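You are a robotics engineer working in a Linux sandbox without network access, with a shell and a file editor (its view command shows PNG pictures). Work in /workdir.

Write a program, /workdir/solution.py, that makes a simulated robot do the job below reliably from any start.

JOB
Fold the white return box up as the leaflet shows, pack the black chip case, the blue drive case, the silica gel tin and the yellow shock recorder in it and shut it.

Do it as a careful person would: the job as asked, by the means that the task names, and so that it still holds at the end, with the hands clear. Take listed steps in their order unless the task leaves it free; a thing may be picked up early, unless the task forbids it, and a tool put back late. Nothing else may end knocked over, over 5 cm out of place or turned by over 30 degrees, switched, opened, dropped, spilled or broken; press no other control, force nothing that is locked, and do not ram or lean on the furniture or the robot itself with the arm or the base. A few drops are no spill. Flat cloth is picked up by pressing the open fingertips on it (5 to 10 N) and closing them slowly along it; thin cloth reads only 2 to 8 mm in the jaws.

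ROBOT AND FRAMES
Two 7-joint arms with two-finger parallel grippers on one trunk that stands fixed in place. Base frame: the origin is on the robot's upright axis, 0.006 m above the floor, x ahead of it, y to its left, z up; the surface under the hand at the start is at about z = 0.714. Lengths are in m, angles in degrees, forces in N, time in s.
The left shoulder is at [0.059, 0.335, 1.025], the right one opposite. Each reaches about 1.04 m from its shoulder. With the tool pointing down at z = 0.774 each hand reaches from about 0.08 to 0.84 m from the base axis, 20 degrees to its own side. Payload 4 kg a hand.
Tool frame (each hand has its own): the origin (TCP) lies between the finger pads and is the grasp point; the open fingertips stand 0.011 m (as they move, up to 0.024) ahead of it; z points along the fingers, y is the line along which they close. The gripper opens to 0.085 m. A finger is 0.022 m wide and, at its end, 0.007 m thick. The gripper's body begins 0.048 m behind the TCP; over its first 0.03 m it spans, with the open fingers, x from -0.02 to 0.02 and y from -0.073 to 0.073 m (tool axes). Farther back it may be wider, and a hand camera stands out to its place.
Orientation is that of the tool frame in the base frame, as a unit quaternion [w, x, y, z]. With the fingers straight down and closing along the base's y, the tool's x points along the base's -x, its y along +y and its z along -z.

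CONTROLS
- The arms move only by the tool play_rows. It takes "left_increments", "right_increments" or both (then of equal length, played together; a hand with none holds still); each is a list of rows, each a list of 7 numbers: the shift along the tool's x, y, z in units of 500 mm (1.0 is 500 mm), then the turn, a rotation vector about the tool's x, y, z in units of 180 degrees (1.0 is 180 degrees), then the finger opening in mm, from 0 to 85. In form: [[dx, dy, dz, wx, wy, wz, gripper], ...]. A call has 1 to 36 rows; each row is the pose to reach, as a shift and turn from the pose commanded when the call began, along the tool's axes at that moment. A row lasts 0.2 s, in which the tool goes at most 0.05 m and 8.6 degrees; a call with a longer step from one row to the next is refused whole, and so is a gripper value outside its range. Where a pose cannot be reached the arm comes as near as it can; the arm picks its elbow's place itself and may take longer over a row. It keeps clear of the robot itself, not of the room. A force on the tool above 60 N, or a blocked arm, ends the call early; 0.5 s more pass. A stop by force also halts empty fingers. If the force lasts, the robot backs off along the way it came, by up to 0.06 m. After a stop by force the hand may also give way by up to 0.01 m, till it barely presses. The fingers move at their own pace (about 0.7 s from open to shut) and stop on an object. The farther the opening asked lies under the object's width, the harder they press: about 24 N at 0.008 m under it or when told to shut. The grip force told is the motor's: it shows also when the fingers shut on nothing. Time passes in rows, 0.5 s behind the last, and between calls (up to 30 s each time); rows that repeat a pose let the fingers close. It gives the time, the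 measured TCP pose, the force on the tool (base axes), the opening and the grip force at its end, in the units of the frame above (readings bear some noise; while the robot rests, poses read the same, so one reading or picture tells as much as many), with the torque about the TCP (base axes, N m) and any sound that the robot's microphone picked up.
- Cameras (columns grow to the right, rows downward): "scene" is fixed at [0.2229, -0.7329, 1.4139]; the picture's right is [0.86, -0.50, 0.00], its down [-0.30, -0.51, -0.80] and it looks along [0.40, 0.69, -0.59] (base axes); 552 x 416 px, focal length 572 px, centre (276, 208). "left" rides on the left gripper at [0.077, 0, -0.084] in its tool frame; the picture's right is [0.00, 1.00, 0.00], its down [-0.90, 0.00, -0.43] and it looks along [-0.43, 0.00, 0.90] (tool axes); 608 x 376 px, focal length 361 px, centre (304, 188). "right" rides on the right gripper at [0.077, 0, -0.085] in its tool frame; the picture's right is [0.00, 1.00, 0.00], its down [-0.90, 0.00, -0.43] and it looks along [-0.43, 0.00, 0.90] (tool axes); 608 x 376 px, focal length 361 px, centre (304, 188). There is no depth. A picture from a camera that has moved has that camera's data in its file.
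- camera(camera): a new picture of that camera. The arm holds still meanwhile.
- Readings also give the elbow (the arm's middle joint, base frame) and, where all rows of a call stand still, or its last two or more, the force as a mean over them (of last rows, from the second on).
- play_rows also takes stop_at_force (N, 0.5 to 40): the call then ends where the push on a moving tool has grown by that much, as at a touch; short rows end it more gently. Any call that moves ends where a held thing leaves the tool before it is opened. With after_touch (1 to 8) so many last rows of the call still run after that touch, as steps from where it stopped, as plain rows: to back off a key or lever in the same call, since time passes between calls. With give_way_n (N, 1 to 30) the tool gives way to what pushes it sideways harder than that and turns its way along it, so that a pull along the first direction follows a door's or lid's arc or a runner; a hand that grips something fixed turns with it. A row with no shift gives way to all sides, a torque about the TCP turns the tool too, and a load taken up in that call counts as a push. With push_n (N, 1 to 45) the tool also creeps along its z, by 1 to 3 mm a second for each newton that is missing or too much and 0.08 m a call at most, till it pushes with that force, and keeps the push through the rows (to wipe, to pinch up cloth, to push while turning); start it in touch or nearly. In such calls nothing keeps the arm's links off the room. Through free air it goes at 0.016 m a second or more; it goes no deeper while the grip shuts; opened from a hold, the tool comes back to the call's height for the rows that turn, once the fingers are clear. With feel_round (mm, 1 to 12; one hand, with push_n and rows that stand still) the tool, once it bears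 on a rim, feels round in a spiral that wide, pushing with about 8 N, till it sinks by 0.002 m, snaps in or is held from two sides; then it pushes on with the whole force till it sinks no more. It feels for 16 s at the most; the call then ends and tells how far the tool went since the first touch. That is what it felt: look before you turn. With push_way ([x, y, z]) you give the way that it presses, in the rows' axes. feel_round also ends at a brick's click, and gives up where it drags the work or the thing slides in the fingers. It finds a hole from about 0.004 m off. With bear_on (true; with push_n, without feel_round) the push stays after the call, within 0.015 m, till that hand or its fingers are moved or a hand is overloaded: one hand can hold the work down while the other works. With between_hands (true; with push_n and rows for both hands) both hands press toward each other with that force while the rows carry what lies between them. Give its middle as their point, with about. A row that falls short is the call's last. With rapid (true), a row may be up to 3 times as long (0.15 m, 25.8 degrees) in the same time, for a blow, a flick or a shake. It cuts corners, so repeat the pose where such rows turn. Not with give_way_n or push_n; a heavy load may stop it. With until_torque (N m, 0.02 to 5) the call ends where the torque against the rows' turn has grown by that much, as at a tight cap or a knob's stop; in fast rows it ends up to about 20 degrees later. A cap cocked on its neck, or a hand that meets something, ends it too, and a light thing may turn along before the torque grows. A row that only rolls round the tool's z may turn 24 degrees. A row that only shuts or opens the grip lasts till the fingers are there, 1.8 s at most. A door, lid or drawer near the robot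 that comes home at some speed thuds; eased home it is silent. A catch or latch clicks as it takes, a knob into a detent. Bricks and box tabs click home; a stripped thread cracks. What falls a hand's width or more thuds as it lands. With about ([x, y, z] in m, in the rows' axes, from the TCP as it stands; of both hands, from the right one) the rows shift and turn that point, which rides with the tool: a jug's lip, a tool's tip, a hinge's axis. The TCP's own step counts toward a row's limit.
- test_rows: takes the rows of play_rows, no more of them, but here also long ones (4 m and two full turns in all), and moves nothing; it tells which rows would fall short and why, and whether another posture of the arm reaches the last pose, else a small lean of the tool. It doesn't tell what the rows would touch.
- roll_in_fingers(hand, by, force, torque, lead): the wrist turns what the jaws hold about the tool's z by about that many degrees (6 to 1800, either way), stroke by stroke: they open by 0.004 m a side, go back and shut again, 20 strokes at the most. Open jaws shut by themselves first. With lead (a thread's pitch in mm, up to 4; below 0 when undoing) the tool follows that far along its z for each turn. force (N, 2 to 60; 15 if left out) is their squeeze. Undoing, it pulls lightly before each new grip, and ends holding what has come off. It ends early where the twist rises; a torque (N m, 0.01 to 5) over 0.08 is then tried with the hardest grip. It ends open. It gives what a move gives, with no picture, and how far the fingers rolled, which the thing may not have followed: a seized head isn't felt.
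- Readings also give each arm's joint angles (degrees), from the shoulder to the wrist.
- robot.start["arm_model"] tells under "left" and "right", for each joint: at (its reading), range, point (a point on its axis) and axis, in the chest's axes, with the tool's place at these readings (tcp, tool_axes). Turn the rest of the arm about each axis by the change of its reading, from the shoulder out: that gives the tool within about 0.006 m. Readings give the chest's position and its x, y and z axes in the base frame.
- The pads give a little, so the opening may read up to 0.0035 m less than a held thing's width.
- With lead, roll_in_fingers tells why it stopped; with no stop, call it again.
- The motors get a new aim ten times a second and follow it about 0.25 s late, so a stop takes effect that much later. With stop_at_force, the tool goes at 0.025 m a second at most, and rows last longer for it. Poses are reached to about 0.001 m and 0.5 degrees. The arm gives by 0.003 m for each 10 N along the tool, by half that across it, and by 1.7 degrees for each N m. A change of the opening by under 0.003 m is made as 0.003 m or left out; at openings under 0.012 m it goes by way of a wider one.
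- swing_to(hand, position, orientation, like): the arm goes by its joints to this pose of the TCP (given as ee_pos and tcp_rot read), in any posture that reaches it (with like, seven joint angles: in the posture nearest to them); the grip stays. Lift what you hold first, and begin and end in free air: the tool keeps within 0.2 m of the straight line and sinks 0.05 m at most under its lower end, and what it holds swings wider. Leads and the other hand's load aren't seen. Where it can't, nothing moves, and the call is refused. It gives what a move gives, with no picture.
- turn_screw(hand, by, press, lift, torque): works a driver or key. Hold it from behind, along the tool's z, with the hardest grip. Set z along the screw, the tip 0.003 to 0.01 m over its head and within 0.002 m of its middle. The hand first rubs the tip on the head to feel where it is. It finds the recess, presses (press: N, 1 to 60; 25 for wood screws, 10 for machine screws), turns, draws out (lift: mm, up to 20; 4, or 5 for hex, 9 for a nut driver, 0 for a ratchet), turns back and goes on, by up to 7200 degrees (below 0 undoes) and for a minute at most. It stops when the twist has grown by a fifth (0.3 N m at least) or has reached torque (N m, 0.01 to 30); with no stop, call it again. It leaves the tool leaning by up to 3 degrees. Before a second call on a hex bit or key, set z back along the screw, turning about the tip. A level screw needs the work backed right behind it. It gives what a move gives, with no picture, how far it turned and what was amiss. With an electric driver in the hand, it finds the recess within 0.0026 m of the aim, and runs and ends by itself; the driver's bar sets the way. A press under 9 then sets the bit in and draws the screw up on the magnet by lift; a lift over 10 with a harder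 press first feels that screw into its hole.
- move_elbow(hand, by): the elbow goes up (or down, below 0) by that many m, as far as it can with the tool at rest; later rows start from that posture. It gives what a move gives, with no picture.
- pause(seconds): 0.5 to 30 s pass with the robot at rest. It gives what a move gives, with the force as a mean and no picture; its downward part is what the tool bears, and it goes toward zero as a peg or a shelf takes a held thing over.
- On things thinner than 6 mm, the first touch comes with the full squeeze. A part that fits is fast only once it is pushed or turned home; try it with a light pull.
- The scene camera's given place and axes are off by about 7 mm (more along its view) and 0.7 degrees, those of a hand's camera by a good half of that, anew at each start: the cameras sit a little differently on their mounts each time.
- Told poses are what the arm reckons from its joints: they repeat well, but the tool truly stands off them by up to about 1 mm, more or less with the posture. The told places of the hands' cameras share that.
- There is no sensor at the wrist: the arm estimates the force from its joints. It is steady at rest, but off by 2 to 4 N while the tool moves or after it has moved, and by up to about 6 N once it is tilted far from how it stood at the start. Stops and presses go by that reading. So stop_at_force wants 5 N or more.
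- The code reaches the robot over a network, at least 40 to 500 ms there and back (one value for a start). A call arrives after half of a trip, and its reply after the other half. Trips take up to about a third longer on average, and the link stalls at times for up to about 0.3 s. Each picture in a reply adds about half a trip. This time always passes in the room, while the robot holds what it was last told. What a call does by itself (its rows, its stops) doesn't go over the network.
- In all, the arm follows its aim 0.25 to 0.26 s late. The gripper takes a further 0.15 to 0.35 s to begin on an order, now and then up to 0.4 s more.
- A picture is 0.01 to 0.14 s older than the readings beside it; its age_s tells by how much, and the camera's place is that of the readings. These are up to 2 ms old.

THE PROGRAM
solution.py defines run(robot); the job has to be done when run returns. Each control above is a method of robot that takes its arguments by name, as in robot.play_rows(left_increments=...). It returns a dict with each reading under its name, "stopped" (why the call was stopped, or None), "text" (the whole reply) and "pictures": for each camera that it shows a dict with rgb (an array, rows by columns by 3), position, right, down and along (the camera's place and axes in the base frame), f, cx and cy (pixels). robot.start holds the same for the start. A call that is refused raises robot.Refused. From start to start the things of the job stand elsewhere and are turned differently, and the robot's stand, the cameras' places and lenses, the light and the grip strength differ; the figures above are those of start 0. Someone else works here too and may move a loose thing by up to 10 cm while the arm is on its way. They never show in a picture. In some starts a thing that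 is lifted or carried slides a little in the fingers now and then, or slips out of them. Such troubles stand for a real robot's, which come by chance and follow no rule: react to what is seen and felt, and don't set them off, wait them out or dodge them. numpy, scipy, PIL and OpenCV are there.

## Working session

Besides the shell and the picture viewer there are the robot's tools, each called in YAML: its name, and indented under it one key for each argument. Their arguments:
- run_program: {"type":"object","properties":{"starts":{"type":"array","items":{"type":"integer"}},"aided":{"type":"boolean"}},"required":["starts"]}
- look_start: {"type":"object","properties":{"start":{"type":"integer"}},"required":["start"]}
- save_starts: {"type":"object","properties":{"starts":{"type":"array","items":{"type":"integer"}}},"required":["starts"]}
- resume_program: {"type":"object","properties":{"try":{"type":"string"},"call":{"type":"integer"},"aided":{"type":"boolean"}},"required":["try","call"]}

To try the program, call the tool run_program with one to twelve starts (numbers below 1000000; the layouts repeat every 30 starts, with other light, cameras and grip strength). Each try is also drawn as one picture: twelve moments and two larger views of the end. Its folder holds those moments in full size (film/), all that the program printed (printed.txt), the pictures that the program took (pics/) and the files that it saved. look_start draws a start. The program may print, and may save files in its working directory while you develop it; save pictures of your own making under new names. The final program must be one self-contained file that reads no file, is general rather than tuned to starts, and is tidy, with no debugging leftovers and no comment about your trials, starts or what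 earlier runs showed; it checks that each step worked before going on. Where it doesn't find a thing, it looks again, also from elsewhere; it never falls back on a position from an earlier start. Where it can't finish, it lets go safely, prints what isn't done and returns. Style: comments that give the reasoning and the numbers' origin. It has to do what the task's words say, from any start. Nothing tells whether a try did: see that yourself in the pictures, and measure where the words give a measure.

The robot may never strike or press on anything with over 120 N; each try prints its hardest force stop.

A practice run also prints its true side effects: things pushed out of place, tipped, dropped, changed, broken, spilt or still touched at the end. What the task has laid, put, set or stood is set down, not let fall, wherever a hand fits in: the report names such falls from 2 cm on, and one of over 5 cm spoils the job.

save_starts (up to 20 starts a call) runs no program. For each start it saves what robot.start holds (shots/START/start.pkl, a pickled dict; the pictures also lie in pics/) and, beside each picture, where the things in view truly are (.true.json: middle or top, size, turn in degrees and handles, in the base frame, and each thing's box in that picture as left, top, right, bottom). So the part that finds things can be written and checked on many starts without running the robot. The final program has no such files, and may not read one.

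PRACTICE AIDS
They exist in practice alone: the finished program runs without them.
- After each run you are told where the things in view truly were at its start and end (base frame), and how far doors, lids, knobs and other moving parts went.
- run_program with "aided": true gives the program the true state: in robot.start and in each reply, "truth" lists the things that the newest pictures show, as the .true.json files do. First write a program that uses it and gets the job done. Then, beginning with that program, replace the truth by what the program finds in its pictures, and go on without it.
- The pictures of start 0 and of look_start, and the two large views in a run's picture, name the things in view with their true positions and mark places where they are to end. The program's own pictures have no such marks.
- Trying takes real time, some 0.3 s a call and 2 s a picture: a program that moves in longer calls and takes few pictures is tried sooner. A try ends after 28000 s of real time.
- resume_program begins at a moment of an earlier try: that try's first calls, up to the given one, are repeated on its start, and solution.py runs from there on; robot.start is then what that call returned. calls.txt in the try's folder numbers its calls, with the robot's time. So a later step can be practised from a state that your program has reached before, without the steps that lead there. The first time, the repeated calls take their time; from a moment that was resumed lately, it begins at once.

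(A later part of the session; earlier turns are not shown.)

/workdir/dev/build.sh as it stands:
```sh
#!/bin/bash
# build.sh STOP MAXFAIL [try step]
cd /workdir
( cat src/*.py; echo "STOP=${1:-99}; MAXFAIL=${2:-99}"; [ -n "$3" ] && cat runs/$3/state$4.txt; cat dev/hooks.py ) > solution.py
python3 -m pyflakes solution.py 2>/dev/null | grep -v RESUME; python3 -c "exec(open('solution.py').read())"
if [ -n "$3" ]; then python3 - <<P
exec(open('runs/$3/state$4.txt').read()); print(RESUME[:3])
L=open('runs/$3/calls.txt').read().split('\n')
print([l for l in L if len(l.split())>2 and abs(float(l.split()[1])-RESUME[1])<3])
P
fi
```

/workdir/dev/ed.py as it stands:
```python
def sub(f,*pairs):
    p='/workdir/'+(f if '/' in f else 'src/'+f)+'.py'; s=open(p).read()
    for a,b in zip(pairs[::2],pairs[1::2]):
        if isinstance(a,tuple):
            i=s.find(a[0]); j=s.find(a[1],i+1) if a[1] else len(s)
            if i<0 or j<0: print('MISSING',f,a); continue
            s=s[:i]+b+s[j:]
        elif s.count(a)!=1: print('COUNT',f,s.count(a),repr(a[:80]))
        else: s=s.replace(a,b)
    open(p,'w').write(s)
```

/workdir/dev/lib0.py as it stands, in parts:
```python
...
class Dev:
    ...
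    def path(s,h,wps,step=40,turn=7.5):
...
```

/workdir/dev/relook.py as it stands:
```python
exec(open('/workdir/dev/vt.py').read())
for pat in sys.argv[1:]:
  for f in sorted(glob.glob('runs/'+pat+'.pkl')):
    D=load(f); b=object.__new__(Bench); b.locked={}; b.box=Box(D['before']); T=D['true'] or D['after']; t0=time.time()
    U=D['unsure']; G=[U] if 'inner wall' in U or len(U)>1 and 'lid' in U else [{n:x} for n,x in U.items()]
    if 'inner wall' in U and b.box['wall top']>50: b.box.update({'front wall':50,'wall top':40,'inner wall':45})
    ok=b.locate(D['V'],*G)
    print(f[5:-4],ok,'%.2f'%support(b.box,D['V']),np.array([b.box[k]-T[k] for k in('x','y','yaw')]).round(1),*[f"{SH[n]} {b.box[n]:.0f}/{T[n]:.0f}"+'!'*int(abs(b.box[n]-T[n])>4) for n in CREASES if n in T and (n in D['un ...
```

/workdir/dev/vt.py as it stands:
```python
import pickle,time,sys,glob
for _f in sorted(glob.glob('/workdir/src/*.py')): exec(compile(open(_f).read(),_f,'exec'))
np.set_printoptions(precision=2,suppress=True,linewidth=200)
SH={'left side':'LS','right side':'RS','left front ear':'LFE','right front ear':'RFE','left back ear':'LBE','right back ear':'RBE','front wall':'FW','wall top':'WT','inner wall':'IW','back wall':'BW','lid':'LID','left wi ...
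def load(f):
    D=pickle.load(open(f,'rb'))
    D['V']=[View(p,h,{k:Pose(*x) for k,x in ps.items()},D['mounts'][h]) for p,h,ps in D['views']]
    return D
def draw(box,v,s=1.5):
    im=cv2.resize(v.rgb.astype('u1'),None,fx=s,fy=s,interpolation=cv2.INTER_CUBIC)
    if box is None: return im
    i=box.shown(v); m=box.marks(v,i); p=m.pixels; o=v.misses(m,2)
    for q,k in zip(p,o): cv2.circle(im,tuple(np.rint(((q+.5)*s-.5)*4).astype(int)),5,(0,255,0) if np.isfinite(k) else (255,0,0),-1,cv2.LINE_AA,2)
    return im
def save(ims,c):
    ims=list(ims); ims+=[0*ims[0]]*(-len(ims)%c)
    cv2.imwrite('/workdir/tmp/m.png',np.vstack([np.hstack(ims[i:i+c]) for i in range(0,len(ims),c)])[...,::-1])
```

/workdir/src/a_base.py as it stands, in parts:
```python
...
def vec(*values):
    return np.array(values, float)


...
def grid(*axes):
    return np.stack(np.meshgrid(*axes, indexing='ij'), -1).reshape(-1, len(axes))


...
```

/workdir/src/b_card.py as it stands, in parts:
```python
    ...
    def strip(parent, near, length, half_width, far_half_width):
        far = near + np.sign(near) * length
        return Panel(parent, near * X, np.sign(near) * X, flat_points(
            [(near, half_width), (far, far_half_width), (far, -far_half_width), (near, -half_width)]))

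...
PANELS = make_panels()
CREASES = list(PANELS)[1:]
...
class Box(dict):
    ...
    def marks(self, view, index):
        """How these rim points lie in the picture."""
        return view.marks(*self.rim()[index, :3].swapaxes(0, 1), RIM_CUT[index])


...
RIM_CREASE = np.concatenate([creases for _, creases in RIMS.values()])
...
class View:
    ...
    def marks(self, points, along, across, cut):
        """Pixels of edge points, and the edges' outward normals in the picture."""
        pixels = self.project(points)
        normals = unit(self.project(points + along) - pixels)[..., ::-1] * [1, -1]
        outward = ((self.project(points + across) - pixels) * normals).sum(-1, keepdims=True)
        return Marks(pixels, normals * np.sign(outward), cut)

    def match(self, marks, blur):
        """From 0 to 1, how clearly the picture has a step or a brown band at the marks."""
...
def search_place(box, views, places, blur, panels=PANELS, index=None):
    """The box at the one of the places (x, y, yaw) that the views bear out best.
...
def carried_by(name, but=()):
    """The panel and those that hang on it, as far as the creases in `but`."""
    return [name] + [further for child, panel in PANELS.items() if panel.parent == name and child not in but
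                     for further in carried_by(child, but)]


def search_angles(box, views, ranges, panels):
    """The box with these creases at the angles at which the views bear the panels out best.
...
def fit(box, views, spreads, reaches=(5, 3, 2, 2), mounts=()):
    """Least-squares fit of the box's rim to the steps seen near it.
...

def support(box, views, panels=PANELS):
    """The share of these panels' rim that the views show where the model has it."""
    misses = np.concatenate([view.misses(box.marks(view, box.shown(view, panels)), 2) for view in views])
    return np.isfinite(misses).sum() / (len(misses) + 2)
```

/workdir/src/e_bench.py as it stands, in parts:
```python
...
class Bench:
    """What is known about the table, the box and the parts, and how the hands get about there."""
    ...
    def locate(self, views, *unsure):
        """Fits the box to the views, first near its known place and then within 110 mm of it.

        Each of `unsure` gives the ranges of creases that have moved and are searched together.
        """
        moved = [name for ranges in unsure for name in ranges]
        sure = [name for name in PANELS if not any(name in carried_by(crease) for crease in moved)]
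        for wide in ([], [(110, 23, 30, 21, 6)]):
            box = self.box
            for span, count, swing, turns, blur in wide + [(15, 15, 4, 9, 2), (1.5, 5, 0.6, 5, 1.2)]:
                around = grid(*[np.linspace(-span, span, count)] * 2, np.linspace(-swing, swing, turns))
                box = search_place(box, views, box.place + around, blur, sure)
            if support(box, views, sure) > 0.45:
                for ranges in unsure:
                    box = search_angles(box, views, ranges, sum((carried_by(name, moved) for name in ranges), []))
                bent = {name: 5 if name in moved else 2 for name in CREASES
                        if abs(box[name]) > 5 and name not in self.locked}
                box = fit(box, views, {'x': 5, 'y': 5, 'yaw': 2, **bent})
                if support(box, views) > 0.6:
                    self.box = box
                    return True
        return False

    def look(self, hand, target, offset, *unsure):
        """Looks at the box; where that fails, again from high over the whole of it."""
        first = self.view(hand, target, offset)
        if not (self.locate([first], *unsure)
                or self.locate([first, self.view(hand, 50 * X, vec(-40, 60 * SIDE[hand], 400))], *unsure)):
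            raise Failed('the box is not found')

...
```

View /workdir/tmp/m.png

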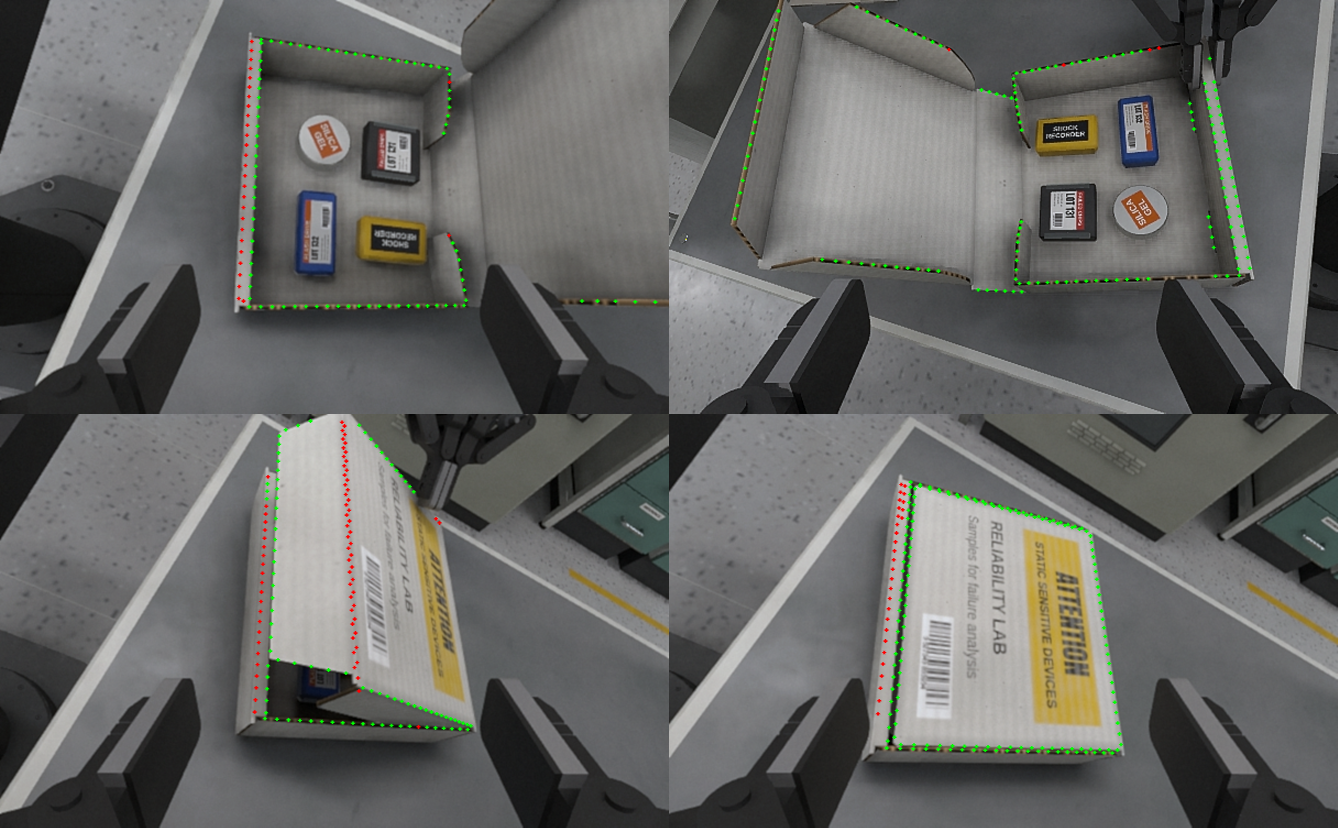

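```bash
cd /workdir && cat > tmp/e1.py <<'E'
import sys; sys.path.insert(0,'/workdir/dev')
from ed import sub
sub('b_card',
('def support(',None),
'''def support(box, views):
    """The share of the card's free edges that the views show where the model has them.

    Creases don't count: they vanish where both their faces are lit alike.
    """
    shown = [box.shown(view) for view in views]
    misses = np.concatenate([view.misses(box.marks(view, index[RIM_CREASE[index] == '']), 2)
                             for view, index in zip(views, shown)])
    return np.isfinite(misses).sum() / (len(misses) + 2)


''')
sub('e_bench',
('        for wide in (','    def look('),
'''        near, wide = [(15, 15, 4, 9, 2), (1.5, 5, 0.6, 5, 1.2)], [(110, 37, 30, 25, 4)]
        best, found = 0.6, None
        for searches, panels in ((near, PANELS), (wide + near, sure), (wide + near, PANELS)):
            box = self.box
            for span, count, swing, turns, blur in searches:
                around = grid(*[np.linspace(-span, span, count)] * 2, np.linspace(-swing, swing, turns))
                box = search_place(box, views, box.place + around, blur, panels)
            for ranges in unsure:
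                box = search_angles(box, views, ranges, sum((carried_by(name, moved) for name in ranges), []))
            bent = {name: 5 if name in moved else 2 for name in CREASES
                    if abs(box[name]) > 5 and name not in self.locked}
            box = fit(box, views, {'x': 5, 'y': 5, 'yaw': 2, **bent})
            if support(box, views) > best:
                best, found = support(box, views), box
            if best > 0.8:
                break
        self.box = found or self.box
        return bool(found)

''')
E
python3 tmp/e1.py; dev/build.sh 99 3; cat > dev/rl.sh <<'E'
python3 dev/relook.py "$@" > tmp/rl.txt; wc -l tmp/rl.txt; python3 - <<'P'
import re
for l in open('/workdir/tmp/rl.txt'):
    m=re.match(r'(\S+) (\w+) ([\d.]+) \[(.*?)\]',l); e=[abs(float(x)) for x in m[4].split()]
    if m[2]=='False' or float(m[3])<0.8 or max(e)>2.5: print(l.strip()[9:110])
P
E
rm runs/055_start4/look01[6-9].pkl runs/055_start4/look02*.pkl; sh dev/rl.sh '055_start*/look*'
```

```text
174 tmp/rl.txt
0/look016 False 0.06 [-56.3 -28.6  -2.7] FW 50/38! WT 40/1! IW 45/76! LS 93/79! LFE 92/74! RFE 93/88!
0/look017 True 0.73 [-1.3  0.8 -0.3] FW 30/38! WT 39/1! IW 49/76! LS 92/79! LFE 92/74! 13.4s
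0/look018 False 0.04 [-56.3 -28.6  -2.7] FW 50/38! WT 40/1! IW 45/76! LS 93/79! LFE 92/74! RFE 93/88!
0/look019 True 0.74 [-1.2  0.7 -0.3] FW 30/38! WT 39/1! IW 49/76! LS 92/79! LFE 92/74! 13.6s
3/look019 True 0.94 [ 2.7 -1.7 -0.3] FW 30/32 WT 40/45! IW 57/47! 10.4s
6/look019 True 0.70 [-0.3  1.8  0.6] FW 10/12 WT 40/32! IW 89/69! LFE 92/78! 18.2s
8/look033 True 0.63 [-0.9  0.7  0.2] WT 91/79! IW 90/101! BW 0/0 LW 0/24! 4.2s
8/look035 True 0.62 [-0.9  0.5  0.3] WT 91/79! IW 90/101! BW 0/0 LW 0/24! 4.2s
8/look036 False 0.48 [-1.1 -0.6 -0.7] WT 90/79! IW 90/102! BW 40/-0! LID 10/5! LW 0/26! 4.3s
8/look038 False 0.61 [ 0.5  0.8 -0.5] WT 90/79! IW 90/102! BW 0/0 LW 0/26! 4.4s
8/look039 False 0.47 [-1.2  0.9 -0.6] WT 90/78! IW 90/102! BW 40/-0! LID 10/5! LW 0/27! 4.2s
```

```bash
cd /workdir && cat > tmp/e1.py <<'E'
import sys; sys.path.insert(0,'/workdir/dev')
from ed import sub
sub('h_lid',
"vec(-30, -20, 300), {'back wall': (0, 80)})","vec(-30, -20, 300), LID_AT_REST)",
'''vec(-90, 110, 330), {'back wall': (0, 80)},
               *(''',"vec(-90, 110, 330), LID_AT_REST, *(",
"# How the right hand holds","LID_AT_REST = {'back wall': (0, 80), 'lid': (0, 20)}\n# How the right hand holds")
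sub('dev/dry',"h+'_joint angles':[0]*7}","h+'_joint angles':[0]*7,h+'_elbow':[0,0,1.3]}",
"Bench.picture=lambda","Arms.bear=lambda *a:None; Bench.picture=lambda")
E
python3 tmp/e1.py; dev/build.sh 99 3; python3 dev/dry.py 053_start12 6
```

```text
raising the front wall cpu 0.5 sim 48 [487 72 40]
locking the front wall cpu 0.1 sim 57 [487 72 40]
    [510 -156 727] 2 right cost 3 g51 lean 0 [24 40]
packing the black chip case cpu 3.6 sim 21 [487 72 40]
    [580 -143 727] 1 right cost 4 g32 lean 0 [101 130]
packing the blue drive case cpu 2.0 sim 20 [487 72 40]
    [704 -74 727] 0 right cost 7 g46 lean 0 [51 40]
packing the silica gel tin cpu 0.9 sim 20 [487 72 40]
    [831 -58 727] 3 right cost 6 g36 lean 24 [13 40]
packing the yellow shock recorder cpu 0.1 sim 22 [487 72 40]
raising the back wall and the lid cpu 0.7 sim 36 [487 72 22]
folding the wings and the flap cpu 0.6 sim 122 [487 72 22]
shutting the lid cpu 0.1 sim 57 [487 72 22]
```

run_program:
  starts: [0,1,3,4,5,6,8,10]
  aided: true

```text
start 0: the program ran to its end; ended at 756 s after 407 calls; force stops 2, the hardest at 63 N; side effects: rb box front is still touched; rb box inner is still touched; picture: runs/057_start0/film.png
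truly, at the start (base frame, m): white return box middle [0.49, 0.116, 0.716], turned -70.0 degrees; black chip case middle [0.264, -0.03, 0.723], turned 170.0 degrees; white return box inside top [0.491, 0.117, 0.717], turned -70.0 degrees; blue drive case middle [0.385, -0.071, 0.723], turned -51.0 degrees; silica gel tin middle [0.48, -0.089, 0.723], turned -90.0 degrees; yellow shock recorder middle [0.584, -0.086, 0.723], turned 43.0 degrees; folded blue t-shirt middle [0.453, -0.313, 0.744], turned -89.0 degrees; folded blue t-shirt middle [0.47, -0.308, 0.724], turned -92.0 degrees; white return box left side middle [0.446, 0.236, 0.716], turned to 0.0 degrees (shut 90.0, open 0.0); white return box back wall middle [0.595, 0.155, 0.716], turned to -0.0 degrees (shut 90.0, open 0.0); white return box left back ear middle [0.55, 0.274, 0.716], turned to 0.0 degrees (shut 90.0, open 0.0); white return box right front ear middle [0.428, -0.042, 0.716], turned to -0.0 degrees (shut 90.0, open 0.0); white return box front wall middle [0.384, 0.077, 0.716], turned to -0.0 degrees (shut 90.0, open 0.0); white return box left front ear middle [0.34, 0.196, 0.716], turned to -0.0 degrees (shut 90.0, open 0.0); white return box right side middle [0.534, -0.003, 0.716], turned to 0.0 degrees (shut 90.0, open 0.0); white return box lid middle [0.695, 0.192, 0.716], turned to 0.0 degrees (shut 90.0, open 0.0)
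truly, at the end (base frame, m): white return box middle [0.429, 0.165, 0.741], turned -66.0 degrees; black chip case middle [0.264, -0.03, 0.723], turned 170.0 degrees; white return box inside top [0.43, 0.166, 0.743], turned -66.0 degrees; blue drive case middle [0.385, -0.071, 0.723], turned -51.0 degrees; silica gel tin middle [0.48, -0.089, 0.723], turned -90.0 degrees; yellow shock recorder middle [0.584, -0.086, 0.723], turned 43.0 degrees; white return box left front ear middle [0.338, 0.198, 0.784], turned to 117.8 degrees (shut 90.0, open 0.0); white return box right front ear middle [0.384, 0.063, 0.747], turned to 91.9 degrees (shut 90.0, open 0.0); white return box inner wall middle [0.37, 0.125, 0.79], turned to 58.2 degrees (shut 90.0, open 0.0); white return box wall top middle [0.346, 0.114, 0.792], turned to 55.6 degrees (shut 90.0, open 0.0); white return box front wall middle [0.346, 0.122, 0.765], turned to 75.7 degrees (shut 90.0, open 0.0); white return box left side middle [0.392, 0.249, 0.791], turned to 92.0 degrees (shut 90.0, open 0.0); white return box right side middle [0.471, 0.071, 0.741], turned to 91.9 degrees (shut 90.0, open 0.0); white return box left back ear middle [0.477, 0.257, 0.783], turned to 92.8 degrees (shut 90.0, open 0.0); white return box right back ear middle [0.533, 0.129, 0.747], turned to 96.6 degrees (shut 90.0, open 0.0); white return box back wall middle [0.531, 0.211, 0.743], turned to 3.6 degrees (shut 90.0, open 0.0)
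truly, parts that move: white return box left side turns from 90 (shut) to 0 (open) degrees: 0 at the start, 0 to 157.9 on the way, 92 at the end; white return box back wall turns from 90 (shut) to 0 (open) degrees: -0 at the start, -0.2 to 5.8 on the way, 3.6 at the end; white return box left back ear turns from 90 (shut) to 0 (open) degrees: 0 at the start, -68.9 to 160.5 on the way, 92.8 at the end; white return box right front ear turns from 90 (shut) to 0 (open) degrees: -0 at the start, -72.2 to 157.2 on the way, 91.9 at the end; white return box front wall turns from 90 (shut) to 0 (open) degrees: -0 at the start, -0 to 90.5 on the way, 75.7 at the end; white return box left front ear turns from 90 (shut) to 0 (open) degrees: -0 at the start, -68.9 to 156.6 on the way, 117.8 at the end; white return box right side turns from 90 (shut) to 0 (open) degrees: 0 at the start, 0 to 158.9 on the way, 91.9 at the end; white return box lid turns from 90 (shut) to 0 (open) degrees: 0 at the start, 0 to 0 on the way, -0 at the end
Trouble: the tabs have not clicked
Trouble: stopped in row 6 (right hand): the force on the tool passed its limit at 63 N (the readings are from after the stop); the commanded pose is now the measured one
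Trouble: the tabs have not clicked

start 1: the program ran to its end; ended at 691 s after 318 calls; force stops 1, the hardest at 62 N; side effects: rb box is still touched; rb box inner is still touched; picture: runs/057_start1/film.png
truly, at the start (base frame, m): white return box middle [0.486, 0.1, 0.73], turned -76.0 degrees; black chip case middle [0.339, -0.102, 0.737], turned 12.0 degrees; white return box inside top [0.488, 0.1, 0.732], turned -76.0 degrees; blue drive case middle [0.448, -0.104, 0.737], turned -80.0 degrees; silica gel tin middle [0.687, -0.011, 0.737], turned 63.0 degrees; yellow shock recorder middle [0.613, -0.062, 0.738], turned -71.0 degrees; white return box left side middle [0.455, 0.223, 0.73], turned to 0.0 degrees (shut 90.0, open 0.0); white return box left back ear middle [0.564, 0.25, 0.73], turned to 0.0 degrees (shut 90.0, open 0.0); white return box back wall middle [0.595, 0.127, 0.73], turned to -0.0 degrees (shut 90.0, open 0.0); white return box left front ear middle [0.346, 0.195, 0.73], turned to -0.0 degrees (shut 90.0, open 0.0); white return box front wall middle [0.377, 0.072, 0.73], turned to -0.0 degrees (shut 90.0, open 0.0); folded blue t-shirt middle [0.56, -0.306, 0.758], turned -74.0 degrees; white return box right front ear middle [0.408, -0.051, 0.73], turned to -0.0 degrees (shut 90.0, open 0.0); white return box left lid wing middle [0.674, 0.267, 0.73], turned to 0.0 degrees (shut 90.0, open 0.0); white return box lid middle [0.699, 0.153, 0.73], turned to 0.0 degrees (shut 90.0, open 0.0); white return box wall top middle [0.349, 0.065, 0.73], turned to -0.0 degrees (shut 90.0, open 0.0)
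truly, at the end (base frame, m): white return box middle [0.425, 0.093, 0.73], turned -91.0 degrees; black chip case middle [0.339, -0.102, 0.737], turned 12.0 degrees; white return box inside top [0.427, 0.093, 0.732], turned -91.0 degrees; blue drive case middle [0.448, -0.104, 0.737], turned -80.0 degrees; silica gel tin middle [0.724, -0.141, 0.737], turned 120.0 degrees; yellow shock recorder middle [0.605, -0.08, 0.738], turned -59.0 degrees; white return box right front ear middle [0.342, 0.022, 0.755], turned to 92.0 degrees (shut 90.0, open 0.0); white return box inner wall middle [0.354, 0.094, 0.78], turned to 40.1 degrees (shut 90.0, open 0.0); white return box left back ear middle [0.507, 0.164, 0.755], turned to 93.6 degrees (shut 90.0, open 0.0); white return box wall top middle [0.327, 0.094, 0.781], turned to 73.5 degrees (shut 90.0, open 0.0); white return box back wall middle [0.537, 0.092, 0.73], turned to 0.0 degrees (shut 90.0, open 0.0); white return box front wall middle [0.331, 0.094, 0.755], turned to 73.1 degrees (shut 90.0, open 0.0); white return box left side middle [0.426, 0.194, 0.756], turned to 92.0 degrees (shut 90.0, open 0.0); white return box right side middle [0.424, -0.008, 0.756], turned to 91.8 degrees (shut 90.0, open 0.0); white return box right back ear middle [0.505, 0.02, 0.755], turned to 94.7 degrees (shut 90.0, open 0.0); white return box left front ear middle [0.354, 0.167, 0.755], turned to 111.5 degrees (shut 90.0, open 0.0)
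truly, parts that move: white return box left side turns from 90 (shut) to 0 (open) degrees: 0 at the start, 0 to 158.6 on the way, 92 at the end; white return box left back ear turns from 90 (shut) to 0 (open) degrees: 0 at the start, -71.3 to 161.1 on the way, 93.6 at the end; white return box back wall turns from 90 (shut) to 0 (open) degrees: -0 at the start, -0.1 to -0 on the way, 0 at the end; white return box left front ear turns from 90 (shut) to 0 (open) degrees: -0 at the start, -71.4 to 156.2 on the way, 111.5 at the end; white return box front wall turns from 90 (shut) to 0 (open) degrees: -0 at the start, -0 to 91.6 on the way, 73.1 at the end; white return box right front ear turns from 90 (shut) to 0 (open) degrees: -0 at the start, -72.1 to 157.7 on the way, 92 at the end; white return box left lid wing turns from 90 (shut) to 0 (open) degrees: 0 at the start, 0 to 0 on the way, 0 at the end; white return box lid turns from 90 (shut) to 0 (open) degrees: 0 at the start, 0 to 0 on the way, -0 at the end
Trouble: the tabs have not clicked
Trouble: the right fingertips do not bear on the card
Trouble: the right fingertips do not bear on the card

start 3: the program ran to its end; ended at 808 s after 409 calls; force stops 0; side effects: rb box front is still touched; rb box inner is still touched; picture: runs/057_start3/film.png
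truly, at the start (base frame, m): white return box middle [0.45, 0.243, 0.726], turned -100.0 degrees; black chip case middle [0.288, -0.021, 0.733], turned 115.0 degrees; white return box inside top [0.452, 0.243, 0.727], turned -100.0 degrees; blue drive case middle [0.377, 0.02, 0.733], turned 119.0 degrees; silica gel tin middle [0.462, 0.034, 0.733], turned -180.0 degrees; yellow shock recorder middle [0.628, 0.002, 0.733], turned -127.0 degrees; white return box left side middle [0.471, 0.369, 0.726], turned to 0.0 degrees (shut 90.0, open 0.0); white return box left back ear middle [0.581, 0.35, 0.726], turned to 0.0 degrees (shut 90.0, open 0.0); white return box back wall middle [0.561, 0.224, 0.726], turned to -0.0 degrees (shut 90.0, open 0.0); white return box left front ear middle [0.36, 0.387, 0.726], turned to -0.0 degrees (shut 90.0, open 0.0); white return box left lid wing middle [0.689, 0.321, 0.726], turned to 0.0 degrees (shut 90.0, open 0.0); white return box front wall middle [0.339, 0.262, 0.726], turned to -0.0 degrees (shut 90.0, open 0.0); folded blue t-shirt middle [0.462, -0.238, 0.753], turned -85.0 degrees; white return box lid middle [0.666, 0.207, 0.726], turned to 0.0 degrees (shut 90.0, open 0.0); white return box wall top middle [0.311, 0.267, 0.726], turned to -0.0 degrees (shut 90.0, open 0.0); folded blue t-shirt middle [0.479, -0.232, 0.733], turned -88.0 degrees
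truly, at the end (base frame, m): white return box middle [0.457, 0.328, 0.773], turned -92.0 degrees; black chip case middle [0.288, -0.021, 0.733], turned 115.0 degrees; white return box inside top [0.459, 0.328, 0.774], turned -92.0 degrees; blue drive case middle [0.377, 0.02, 0.733], turned 119.0 degrees; silica gel tin middle [0.462, 0.034, 0.733], turned -180.0 degrees; yellow shock recorder middle [0.628, 0.002, 0.733], turned -127.0 degrees; white return box left front ear middle [0.376, 0.387, 0.822], turned to 91.5 degrees (shut 90.0, open 0.0); white return box inner wall middle [0.383, 0.312, 0.813], turned to 65.2 degrees (shut 90.0, open 0.0); white return box front wall middle [0.362, 0.323, 0.792], turned to 74.6 degrees (shut 90.0, open 0.0); white return box wall top middle [0.357, 0.312, 0.816], turned to 55.7 degrees (shut 90.0, open 0.0); white return box left side middle [0.459, 0.409, 0.838], turned to 91.9 degrees (shut 90.0, open 0.0); white return box right side middle [0.452, 0.226, 0.754], turned to 91.9 degrees (shut 90.0, open 0.0); white return box left back ear middle [0.54, 0.379, 0.828], turned to 93.5 degrees (shut 90.0, open 0.0); white return box right back ear middle [0.534, 0.248, 0.768], turned to 94.9 degrees (shut 90.0, open 0.0); white return box back wall middle [0.569, 0.322, 0.777], turned to 1.8 degrees (shut 90.0, open 0.0); white return box lid middle [0.675, 0.314, 0.785], turned to 0.6 degrees (shut 90.0, open 0.0)
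truly, parts that move: white return box left side turns from 90 (shut) to 0 (open) degrees: 0 at the start, 0 to 158.7 on the way, 91.9 at the end; white return box left back ear turns from 90 (shut) to 0 (open) degrees: 0 at the start, -71.5 to 161.6 on the way, 93.5 at the end; white return box back wall turns from 90 (shut) to 0 (open) degrees: -0 at the start, -0.3 to 3.1 on the way, 1.8 at the end; white return box left front ear turns from 90 (shut) to 0 (open) degrees: -0 at the start, -71.5 to 156.6 on the way, 91.5 at the end; white return box left lid wing turns from 90 (shut) to 0 (open) degrees: 0 at the start, 0 to 0 on the way, 0 at the end; white return box front wall turns from 90 (shut) to 0 (open) degrees: -0 at the start, -0 to 90.6 on the way, 74.6 at the end; white return box lid turns from 90 (shut) to 0 (open) degrees: 0 at the start, 0 to 0.6 on the way, 0.6 at the end; white return box wall top turns from 90 (shut) to 0 (open) degrees: -0 at the start, -1.6 to 97.5 on the way, 55.7 at the end
Trouble: the tabs have not clicked
Trouble: the tabs have not clicked
Trouble: the tabs have not clicked

start 4: the program ran to its end; ended at 788 s after 396 calls; force stops 0; side effects: rb box front is still touched; rb box inner is still touched; picture: runs/057_start4/film.png
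truly, at the start (base frame, m): white return box middle [0.531, 0.104, 0.713], turned -95.0 degrees; black chip case middle [0.387, -0.111, 0.72], turned -48.0 degrees; white return box inside top [0.533, 0.104, 0.714], turned -95.0 degrees; blue drive case middle [0.495, -0.119, 0.72], turned 122.0 degrees; silica gel tin middle [0.649, -0.119, 0.72], turned -147.0 degrees; yellow shock recorder middle [0.732, -0.121, 0.72], turned 87.0 degrees; folded blue t-shirt middle [0.5, -0.374, 0.741], turned -92.0 degrees; white return box left side middle [0.542, 0.231, 0.713], turned to 0.0 degrees (shut 90.0, open 0.0); white return box left front ear middle [0.43, 0.241, 0.713], turned to -0.0 degrees (shut 90.0, open 0.0); folded blue t-shirt middle [0.518, -0.37, 0.72], turned -95.0 degrees; white return box right side middle [0.521, -0.022, 0.713], turned to 0.0 degrees (shut 90.0, open 0.0); white return box front wall middle [0.42, 0.114, 0.713], turned to -0.0 degrees (shut 90.0, open 0.0); white return box wall top middle [0.391, 0.116, 0.713], turned to -0.0 degrees (shut 90.0, open 0.0); white return box right back ear middle [0.632, -0.032, 0.713], turned to 0.0 degrees (shut 90.0, open 0.0); white return box left back ear middle [0.654, 0.221, 0.713], turned to 0.0 degrees (shut 90.0, open 0.0); white return box right front ear middle [0.409, -0.013, 0.713], turned to -0.0 degrees (shut 90.0, open 0.0)
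truly, at the end (base frame, m): white return box middle [0.52, 0.142, 0.715], turned -96.0 degrees; black chip case middle [0.387, -0.111, 0.72], turned -48.0 degrees; white return box inside top [0.521, 0.142, 0.716], turned -96.0 degrees; blue drive case middle [0.495, -0.119, 0.72], turned 122.0 degrees; silica gel tin middle [0.649, -0.119, 0.72], turned -147.0 degrees; yellow shock recorder middle [0.732, -0.122, 0.72], turned 87.0 degrees; white return box left front ear middle [0.444, 0.222, 0.737], turned to 90.0 degrees (shut 90.0, open 0.0); white return box right front ear middle [0.429, 0.08, 0.737], turned to 90.0 degrees (shut 90.0, open 0.0); white return box wall top middle [0.436, 0.151, 0.766], turned to 57.3 degrees (shut 90.0, open 0.0); white return box inner wall middle [0.44, 0.151, 0.742], turned to 120.3 degrees (shut 90.0, open 0.0); white return box front wall middle [0.433, 0.151, 0.738], turned to 90.5 degrees (shut 90.0, open 0.0); white return box right side middle [0.508, 0.042, 0.74], turned to 91.8 degrees (shut 90.0, open 0.0); white return box left side middle [0.53, 0.242, 0.74], turned to 91.8 degrees (shut 90.0, open 0.0); white return box right back ear middle [0.592, 0.062, 0.741], turned to 94.6 degrees (shut 90.0, open 0.0); white return box left back ear middle [0.608, 0.205, 0.741], turned to 92.9 degrees (shut 90.0, open 0.0); white return box back wall middle [0.631, 0.13, 0.717], turned to -1.6 degrees (shut 90.0, open 0.0)
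truly, parts that move: white return box left side turns from 90 (shut) to 0 (open) degrees: 0 at the start, 0 to 156 on the way, 91.8 at the end; white return box left front ear turns from 90 (shut) to 0 (open) degrees: -0 at the start, -62.7 to 156.7 on the way, 90 at the end; white return box right side turns from 90 (shut) to 0 (open) degrees: 0 at the start, 0 to 158.4 on the way, 91.8 at the end; white return box front wall turns from 90 (shut) to 0 (open) degrees: -0 at the start, -0 to 90.5 on the way, 90.5 at the end; white return box wall top turns from 90 (shut) to 0 (open) degrees: -0 at the start, -1.6 to 97.1 on the way, 57.3 at the end; white return box right back ear turns from 90 (shut) to 0 (open) degrees: 0 at the start, -70.5 to 162.3 on the way, 94.6 at the end; white return box left back ear turns from 90 (shut) to 0 (open) degrees: 0 at the start, -62.6 to 160.8 on the way, 92.9 at the end; white return box right front ear turns from 90 (shut) to 0 (open) degrees: -0 at the start, -70.5 to 156 on the way, 90 at the end
Trouble: the tabs have not clicked
Trouble: the tabs have not clicked
Trouble: the tabs have not clicked

start 5: the program ran to its end; ended at 731 s after 383 calls; force stops 3, the hardest at 65 N; side effects: rb box front is still touched; rb box roll is still touched; rb box inner is still touched; rb box left front ear is still touched; picture: runs/057_start5/film.png
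truly, at the start (base frame, m): white return box middle [0.5, 0.042, 0.715], turned -35.0 degrees; black chip case middle [0.585, -0.192, 0.722], turned -80.0 degrees; white return box inside top [0.501, 0.044, 0.716], turned -35.0 degrees; blue drive case middle [0.666, -0.093, 0.722], turned -62.0 degrees; silica gel tin middle [0.781, -0.054, 0.722], turned -138.0 degrees; yellow shock recorder middle [0.785, 0.101, 0.722], turned 10.0 degrees; white return box back wall middle [0.565, 0.134, 0.715], turned to -0.0 degrees (shut 90.0, open 0.0); white return box left back ear middle [0.461, 0.207, 0.715], turned to 0.0 degrees (shut 90.0, open 0.0); white return box right front ear middle [0.539, -0.123, 0.715], turned to -0.0 degrees (shut 90.0, open 0.0); white return box lid middle [0.626, 0.222, 0.715], turned to -0.0 degrees (shut 90.0, open 0.0); white return box left lid wing middle [0.533, 0.292, 0.715], turned to 0.0 degrees (shut 90.0, open 0.0); white return box left side middle [0.396, 0.116, 0.715], turned to 0.0 degrees (shut 90.0, open 0.0); white return box inner wall middle [0.402, -0.096, 0.715], turned to -0.0 degrees (shut 90.0, open 0.0); white return box wall top middle [0.419, -0.073, 0.715], turned to -0.0 degrees (shut 90.0, open 0.0); white return box right back ear middle [0.668, 0.06, 0.715], turned to 0.0 degrees (shut 90.0, open 0.0); white return box front wall middle [0.435, -0.049, 0.715], turned to -0.0 degrees (shut 90.0, open 0.0)
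truly, at the end (base frame, m): white return box middle [0.448, 0.058, 0.738], turned -37.0 degrees; black chip case middle [0.585, -0.192, 0.722], turned -80.0 degrees; white return box inside top [0.45, 0.059, 0.739], turned -37.0 degrees; blue drive case middle [0.666, -0.093, 0.722], turned -62.0 degrees; silica gel tin middle [0.781, -0.054, 0.722], turned -138.0 degrees; yellow shock recorder middle [0.789, 0.099, 0.722], turned 13.0 degrees; white return box left front ear middle [0.351, 0.056, 0.779], turned to 141.6 degrees (shut 90.0, open 0.0); white return box right front ear middle [0.457, -0.054, 0.746], turned to 88.7 degrees (shut 90.0, open 0.0); white return box inner wall middle [0.403, -0.018, 0.786], turned to 88.1 degrees (shut 90.0, open 0.0); white return box front wall middle [0.391, -0.024, 0.758], turned to 59.0 degrees (shut 90.0, open 0.0); white return box wall top middle [0.387, -0.038, 0.782], turned to 33.2 degrees (shut 90.0, open 0.0); white return box left side middle [0.374, 0.114, 0.784], turned to 91.6 degrees (shut 90.0, open 0.0); white return box right side middle [0.531, -0.005, 0.741], turned to 91.5 degrees (shut 90.0, open 0.0); white return box left back ear middle [0.446, 0.162, 0.778], turned to 93.3 degrees (shut 90.0, open 0.0); white return box right back ear middle [0.558, 0.076, 0.747], turned to 94.0 degrees (shut 90.0, open 0.0); white return box back wall middle [0.517, 0.147, 0.74], turned to 1.6 degrees (shut 90.0, open 0.0)
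truly, parts that move: white return box back wall turns from 90 (shut) to 0 (open) degrees: -0 at the start, -0.6 to 2 on the way, 1.6 at the end; white return box left back ear turns from 90 (shut) to 0 (open) degrees: 0 at the start, -70.5 to 160.5 on the way, 93.3 at the end; white return box right front ear turns from 90 (shut) to 0 (open) degrees: -0 at the start, -70.8 to 156.3 on the way, 88.7 at the end; white return box lid turns from 90 (shut) to 0 (open) degrees: -0 at the start, -0 to 0.4 on the way, 0.4 at the end; white return box left lid wing turns from 90 (shut) to 0 (open) degrees: 0 at the start, 0 to 0 on the way, -0 at the end; white return box left side turns from 90 (shut) to 0 (open) degrees: 0 at the start, 0 to 158.4 on the way, 91.6 at the end; white return box inner wall turns from 90 (shut) to 0 (open) degrees: -0 at the start, -0 to 91.2 on the way, 88.1 at the end; white return box wall top turns from 90 (shut) to 0 (open) degrees: -0 at the start, -0.2 to 97.5 on the way, 33.2 at the end
Trouble: the tabs have not clicked
Trouble: stopped in row 5 (right hand): the force on the tool passed its limit at 64 N (the readings are from after the stop); the commanded pose is now the measured one
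Trouble: stopped in row 6 (right hand): the force on the tool passed its limit at 65 N (the readings are from after the stop); the commanded pose is now the measured one

start 6: the program ran to its end; ended at 939 s after 399 calls; force stops 0; side effects: rb box front is still touched; rb box roll is still touched; rb box inner is still touched; picture: runs/057_start6/film.png
truly, at the start (base frame, m): white return box middle [0.568, 0.093, 0.724], turned -99.0 degrees; black chip case middle [0.329, -0.013, 0.731], turned -84.0 degrees; white return box inside top [0.57, 0.092, 0.726], turned -99.0 degrees; blue drive case middle [0.664, -0.119, 0.731], turned 179.0 degrees; silica gel tin middle [0.426, -0.119, 0.731], turned -107.0 degrees; yellow shock recorder middle [0.543, -0.117, 0.732], turned 110.0 degrees; white return box left side middle [0.587, 0.218, 0.724], turned to 0.0 degrees (shut 90.0, open 0.0); folded blue t-shirt middle [0.467, -0.348, 0.752], turned -96.0 degrees; white return box left front ear middle [0.476, 0.235, 0.724], turned to -0.0 degrees (shut 90.0, open 0.0); folded blue t-shirt middle [0.484, -0.345, 0.732], turned -99.0 degrees; white return box left back ear middle [0.698, 0.201, 0.724], turned to 0.0 degrees (shut 90.0, open 0.0); white return box front wall middle [0.457, 0.11, 0.724], turned to -0.0 degrees (shut 90.0, open 0.0); white return box wall top middle [0.429, 0.114, 0.724], turned to -0.0 degrees (shut 90.0, open 0.0); white return box back wall middle [0.679, 0.076, 0.724], turned to -0.0 degrees (shut 90.0, open 0.0); return box leaflet middle [0.822, -0.355, 0.856], turned -101.0 degrees; white return box inner wall middle [0.4, 0.118, 0.724], turned to -0.0 degrees (shut 90.0, open 0.0)
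truly, at the end (base frame, m): white return box middle [0.502, 0.138, 0.768], turned -102.0 degrees; black chip case middle [0.329, -0.013, 0.731], turned -84.0 degrees; white return box inside top [0.504, 0.137, 0.769], turned -102.0 degrees; blue drive case middle [0.663, -0.121, 0.731], turned 176.0 degrees; silica gel tin middle [0.426, -0.119, 0.731], turned -107.0 degrees; yellow shock recorder middle [0.543, -0.117, 0.732], turned 110.0 degrees; white return box left front ear middle [0.433, 0.21, 0.818], turned to 91.5 degrees (shut 90.0, open 0.0); white return box inner wall middle [0.424, 0.135, 0.812], turned to 94.3 degrees (shut 90.0, open 0.0); white return box front wall middle [0.408, 0.148, 0.79], turned to 74.2 degrees (shut 90.0, open 0.0); white return box wall top middle [0.4, 0.139, 0.815], turned to 26.6 degrees (shut 90.0, open 0.0); white return box left side middle [0.519, 0.218, 0.832], turned to 91.9 degrees (shut 90.0, open 0.0); white return box right side middle [0.481, 0.038, 0.751], turned to 92.0 degrees (shut 90.0, open 0.0); white return box left back ear middle [0.593, 0.176, 0.82], turned to 93.8 degrees (shut 90.0, open 0.0); white return box right back ear middle [0.566, 0.047, 0.762], turned to 93.5 degrees (shut 90.0, open 0.0); white return box back wall middle [0.612, 0.114, 0.771], turned to 4.1 degrees (shut 90.0, open 0.0); white return box lid middle [0.715, 0.087, 0.782], turned to 2.0 degrees (shut 90.0, open 0.0)
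truly, parts that move: white return box left side turns from 90 (shut) to 0 (open) degrees: 0 at the start, 0 to 158.9 on the way, 91.9 at the end; white return box left front ear turns from 90 (shut) to 0 (open) degrees: -0 at the start, -72.2 to 155.8 on the way, 91.5 at the end; white return box left back ear turns from 90 (shut) to 0 (open) degrees: 0 at the start, -72.1 to 161.3 on the way, 93.8 at the end; white return box front wall turns from 90 (shut) to 0 (open) degrees: -0 at the start, -0 to 91.4 on the way, 74.2 at the end; white return box wall top turns from 90 (shut) to 0 (open) degrees: -0 at the start, -1.6 to 97.1 on the way, 26.6 at the end; white return box back wall turns from 90 (shut) to 0 (open) degrees: -0 at the start, -0.6 to 5.5 on the way, 4.1 at the end; white return box inner wall turns from 90 (shut) to 0 (open) degrees: -0 at the start, -0 to 102.4 on the way, 94.3 at the end; white return box right side turns from 90 (shut) to 0 (open) degrees: 0 at the start, 0 to 158.2 on the way, 92 at the end
Trouble: the tabs have not clicked
Trouble: the right fingertips do not bear on the card
Trouble: the tabs have not clicked

start 8: the program ran to its end; ended at 691 s after 310 calls; force stops 1, the hardest at 71 N; side effects: none; picture: runs/057_start8/film.png
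truly, at the start (base frame, m): white return box middle [0.539, -0.033, 0.718], turned -85.0 degrees; black chip case middle [0.242, -0.051, 0.725], turned -48.0 degrees; white return box inside top [0.54, -0.032, 0.72], turned -85.0 degrees; blue drive case middle [0.336, -0.213, 0.725], turned -149.0 degrees; silica gel tin middle [0.5, -0.235, 0.725], turned -80.0 degrees; yellow shock recorder middle [0.595, -0.239, 0.726], turned 13.0 degrees; white return box left side middle [0.528, 0.094, 0.718], turned to 0.0 degrees (shut 90.0, open 0.0); white return box left back ear middle [0.64, 0.103, 0.718], turned to 0.0 degrees (shut 90.0, open 0.0); white return box left front ear middle [0.416, 0.085, 0.718], turned to -0.0 degrees (shut 90.0, open 0.0); white return box back wall middle [0.651, -0.023, 0.718], turned to -0.0 degrees (shut 90.0, open 0.0); white return box front wall middle [0.427, -0.042, 0.718], turned to -0.0 degrees (shut 90.0, open 0.0); folded blue t-shirt middle [0.412, -0.451, 0.746], turned -92.0 degrees; white return box wall top middle [0.398, -0.044, 0.718], turned to -0.0 degrees (shut 90.0, open 0.0); white return box left lid wing middle [0.751, 0.102, 0.718], turned to 0.0 degrees (shut 90.0, open 0.0); folded blue t-shirt middle [0.43, -0.447, 0.726], turned -94.0 degrees; white return box inner wall middle [0.37, -0.047, 0.718], turned to -0.0 degrees (shut 90.0, open 0.0)
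truly, at the end (base frame, m): white return box middle [0.548, -0.045, 0.718], turned -92.0 degrees; black chip case middle [0.242, -0.051, 0.725], turned -48.0 degrees; white return box inside top [0.55, -0.045, 0.72], turned -92.0 degrees; blue drive case middle [0.336, -0.213, 0.725], turned -149.0 degrees; silica gel tin middle [0.5, -0.235, 0.725], turned -80.0 degrees; yellow shock recorder middle [0.595, -0.239, 0.726], turned 13.0 degrees; white return box right front ear middle [0.462, -0.114, 0.743], turned to 89.6 degrees (shut 90.0, open 0.0); white return box wall top middle [0.465, -0.042, 0.769], turned to 87.7 degrees (shut 90.0, open 0.0); white return box front wall middle [0.461, -0.042, 0.744], turned to 89.4 degrees (shut 90.0, open 0.0); white return box inner wall middle [0.469, -0.042, 0.745], turned to 91.5 degrees (shut 90.0, open 0.0); white return box left side middle [0.552, 0.056, 0.744], turned to 91.4 degrees (shut 90.0, open 0.0); white return box left back ear middle [0.632, 0.024, 0.743], turned to 94.0 degrees (shut 90.0, open 0.0); white return box back wall middle [0.66, -0.049, 0.718], turned to 0.0 degrees (shut 90.0, open 0.0); white return box left front ear middle [0.467, 0.029, 0.743], turned to 89.6 degrees (shut 90.0, open 0.0); white return box right back ear middle [0.626, -0.12, 0.743], turned to 94.8 degrees (shut 90.0, open 0.0); white return box right side middle [0.545, -0.146, 0.744], turned to 91.4 degrees (shut 90.0, open 0.0)
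truly, parts that move: white return box left side turns from 90 (shut) to 0 (open) degrees: 0 at the start, 0 to 158.8 on the way, 91.4 at the end; white return box left back ear turns from 90 (shut) to 0 (open) degrees: 0 at the start, -71.8 to 162.3 on the way, 94 at the end; white return box left front ear turns from 90 (shut) to 0 (open) degrees: -0 at the start, -71.9 to 155.7 on the way, 89.6 at the end; white return box back wall turns from 90 (shut) to 0 (open) degrees: -0 at the start, -1.5 to -0 on the way, 0 at the end; white return box front wall turns from 90 (shut) to 0 (open) degrees: -0 at the start, -0 to 91.6 on the way, 89.4 at the end; white return box wall top turns from 90 (shut) to 0 (open) degrees: -0 at the start, -1.5 to 97.9 on the way, 87.7 at the end; white return box left lid wing turns from 90 (shut) to 0 (open) degrees: 0 at the start, 0 to 0 on the way, 0 at the end; white return box inner wall turns from 90 (shut) to 0 (open) degrees: -0 at the start, -0 to 116 on the way, 91.5 at the end
Trouble: the tabs have not clicked
Trouble: out of reach
Trouble: the right fingertips do not bear on the card

start 10: the program ran to its end; ended at 827 s after 427 calls; force stops 0; side effects: rb box front is still touched; rb box roll is still touched; rb box inner is still touched; picture: runs/057_start10/film.png
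truly, at the start (base frame, m): white return box middle [0.543, 0.109, 0.721], turned -101.0 degrees; black chip case middle [0.374, -0.109, 0.728], turned -97.0 degrees; white return box inside top [0.544, 0.109, 0.722], turned -101.0 degrees; blue drive case middle [0.453, -0.127, 0.728], turned -104.0 degrees; silica gel tin middle [0.569, -0.141, 0.728], turned -151.0 degrees; yellow shock recorder middle [0.34, -0.02, 0.728], turned 40.0 degrees; folded blue t-shirt middle [0.457, -0.361, 0.749], turned -103.0 degrees; white return box front wall middle [0.432, 0.131, 0.721], turned to -0.0 degrees (shut 90.0, open 0.0); folded blue t-shirt middle [0.475, -0.36, 0.729], turned -106.0 degrees; white return box wall top middle [0.404, 0.137, 0.721], turned to -0.0 degrees (shut 90.0, open 0.0); white return box inner wall middle [0.376, 0.142, 0.721], turned to -0.0 degrees (shut 90.0, open 0.0); white return box left front ear middle [0.457, 0.256, 0.721], turned to -0.0 degrees (shut 90.0, open 0.0); white return box right front ear middle [0.408, 0.006, 0.721], turned to -0.0 degrees (shut 90.0, open 0.0); white return box left side middle [0.567, 0.234, 0.721], turned to 0.0 degrees (shut 90.0, open 0.0); white return box right side middle [0.518, -0.016, 0.721], turned to 0.0 degrees (shut 90.0, open 0.0); white return box back wall middle [0.653, 0.088, 0.721], turned to -0.0 degrees (shut 90.0, open 0.0)
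truly, at the end (base frame, m): white return box middle [0.513, 0.196, 0.766], turned -98.0 degrees; white return box inside top [0.515, 0.195, 0.767], turned -98.0 degrees; silica gel tin middle [0.569, -0.141, 0.728], turned -151.0 degrees; yellow shock recorder middle [0.34, -0.02, 0.728], turned 40.0 degrees; white return box left front ear middle [0.439, 0.266, 0.811], turned to 91.8 degrees (shut 90.0, open 0.0); white return box inner wall middle [0.43, 0.191, 0.808], turned to 80.7 degrees (shut 90.0, open 0.0); white return box front wall middle [0.415, 0.203, 0.783], turned to 67.5 degrees (shut 90.0, open 0.0); white return box wall top middle [0.404, 0.195, 0.807], turned to 40.0 degrees (shut 90.0, open 0.0); white return box right front ear middle [0.419, 0.135, 0.757], turned to 89.9 degrees (shut 90.0, open 0.0); white return box left side middle [0.524, 0.278, 0.828], turned to 91.9 degrees (shut 90.0, open 0.0); white return box right side middle [0.497, 0.094, 0.751], turned to 91.8 degrees (shut 90.0, open 0.0); white return box left back ear middle [0.6, 0.239, 0.82], turned to 93.9 degrees (shut 90.0, open 0.0); white return box right back ear middle [0.58, 0.107, 0.765], turned to 94.8 degrees (shut 90.0, open 0.0); white return box back wall middle [0.624, 0.178, 0.771], turned to -1.0 degrees (shut 90.0, open 0.0); white return box lid middle [0.729, 0.161, 0.774], turned to -0.7 degrees (shut 90.0, open 0.0); white return box left lid wing middle [0.748, 0.267, 0.819], turned to -0.0 degrees (shut 90.0, open 0.0)
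truly, parts that move: white return box front wall turns from 90 (shut) to 0 (open) degrees: -0 at the start, -0 to 90.9 on the way, 67.5 at the end; white return box wall top turns from 90 (shut) to 0 (open) degrees: -0 at the start, -0 to 97.7 on the way, 40 at the end; white return box inner wall turns from 90 (shut) to 0 (open) degrees: -0 at the start, -0 to 95 on the way, 80.7 at the end; white return box left front ear turns from 90 (shut) to 0 (open) degrees: -0 at the start, -72.7 to 155.7 on the way, 91.8 at the end; white return box right front ear turns from 90 (shut) to 0 (open) degrees: -0 at the start, -68.3 to 157.4 on the way, 89.9 at the end; white return box left side turns from 90 (shut) to 0 (open) degrees: 0 at the start, 0 to 159 on the way, 91.9 at the end; white return box right side turns from 90 (shut) to 0 (open) degrees: 0 at the start, 0 to 157.7 on the way, 91.8 at the end; white return box back wall turns from 90 (shut) to 0 (open) degrees: -0 at the start, -1.5 to 4.9 on the way, -1 at the end
Trouble: the tabs have not clicked
Trouble: the tabs have not clicked
Trouble: the tabs have not clicked
```

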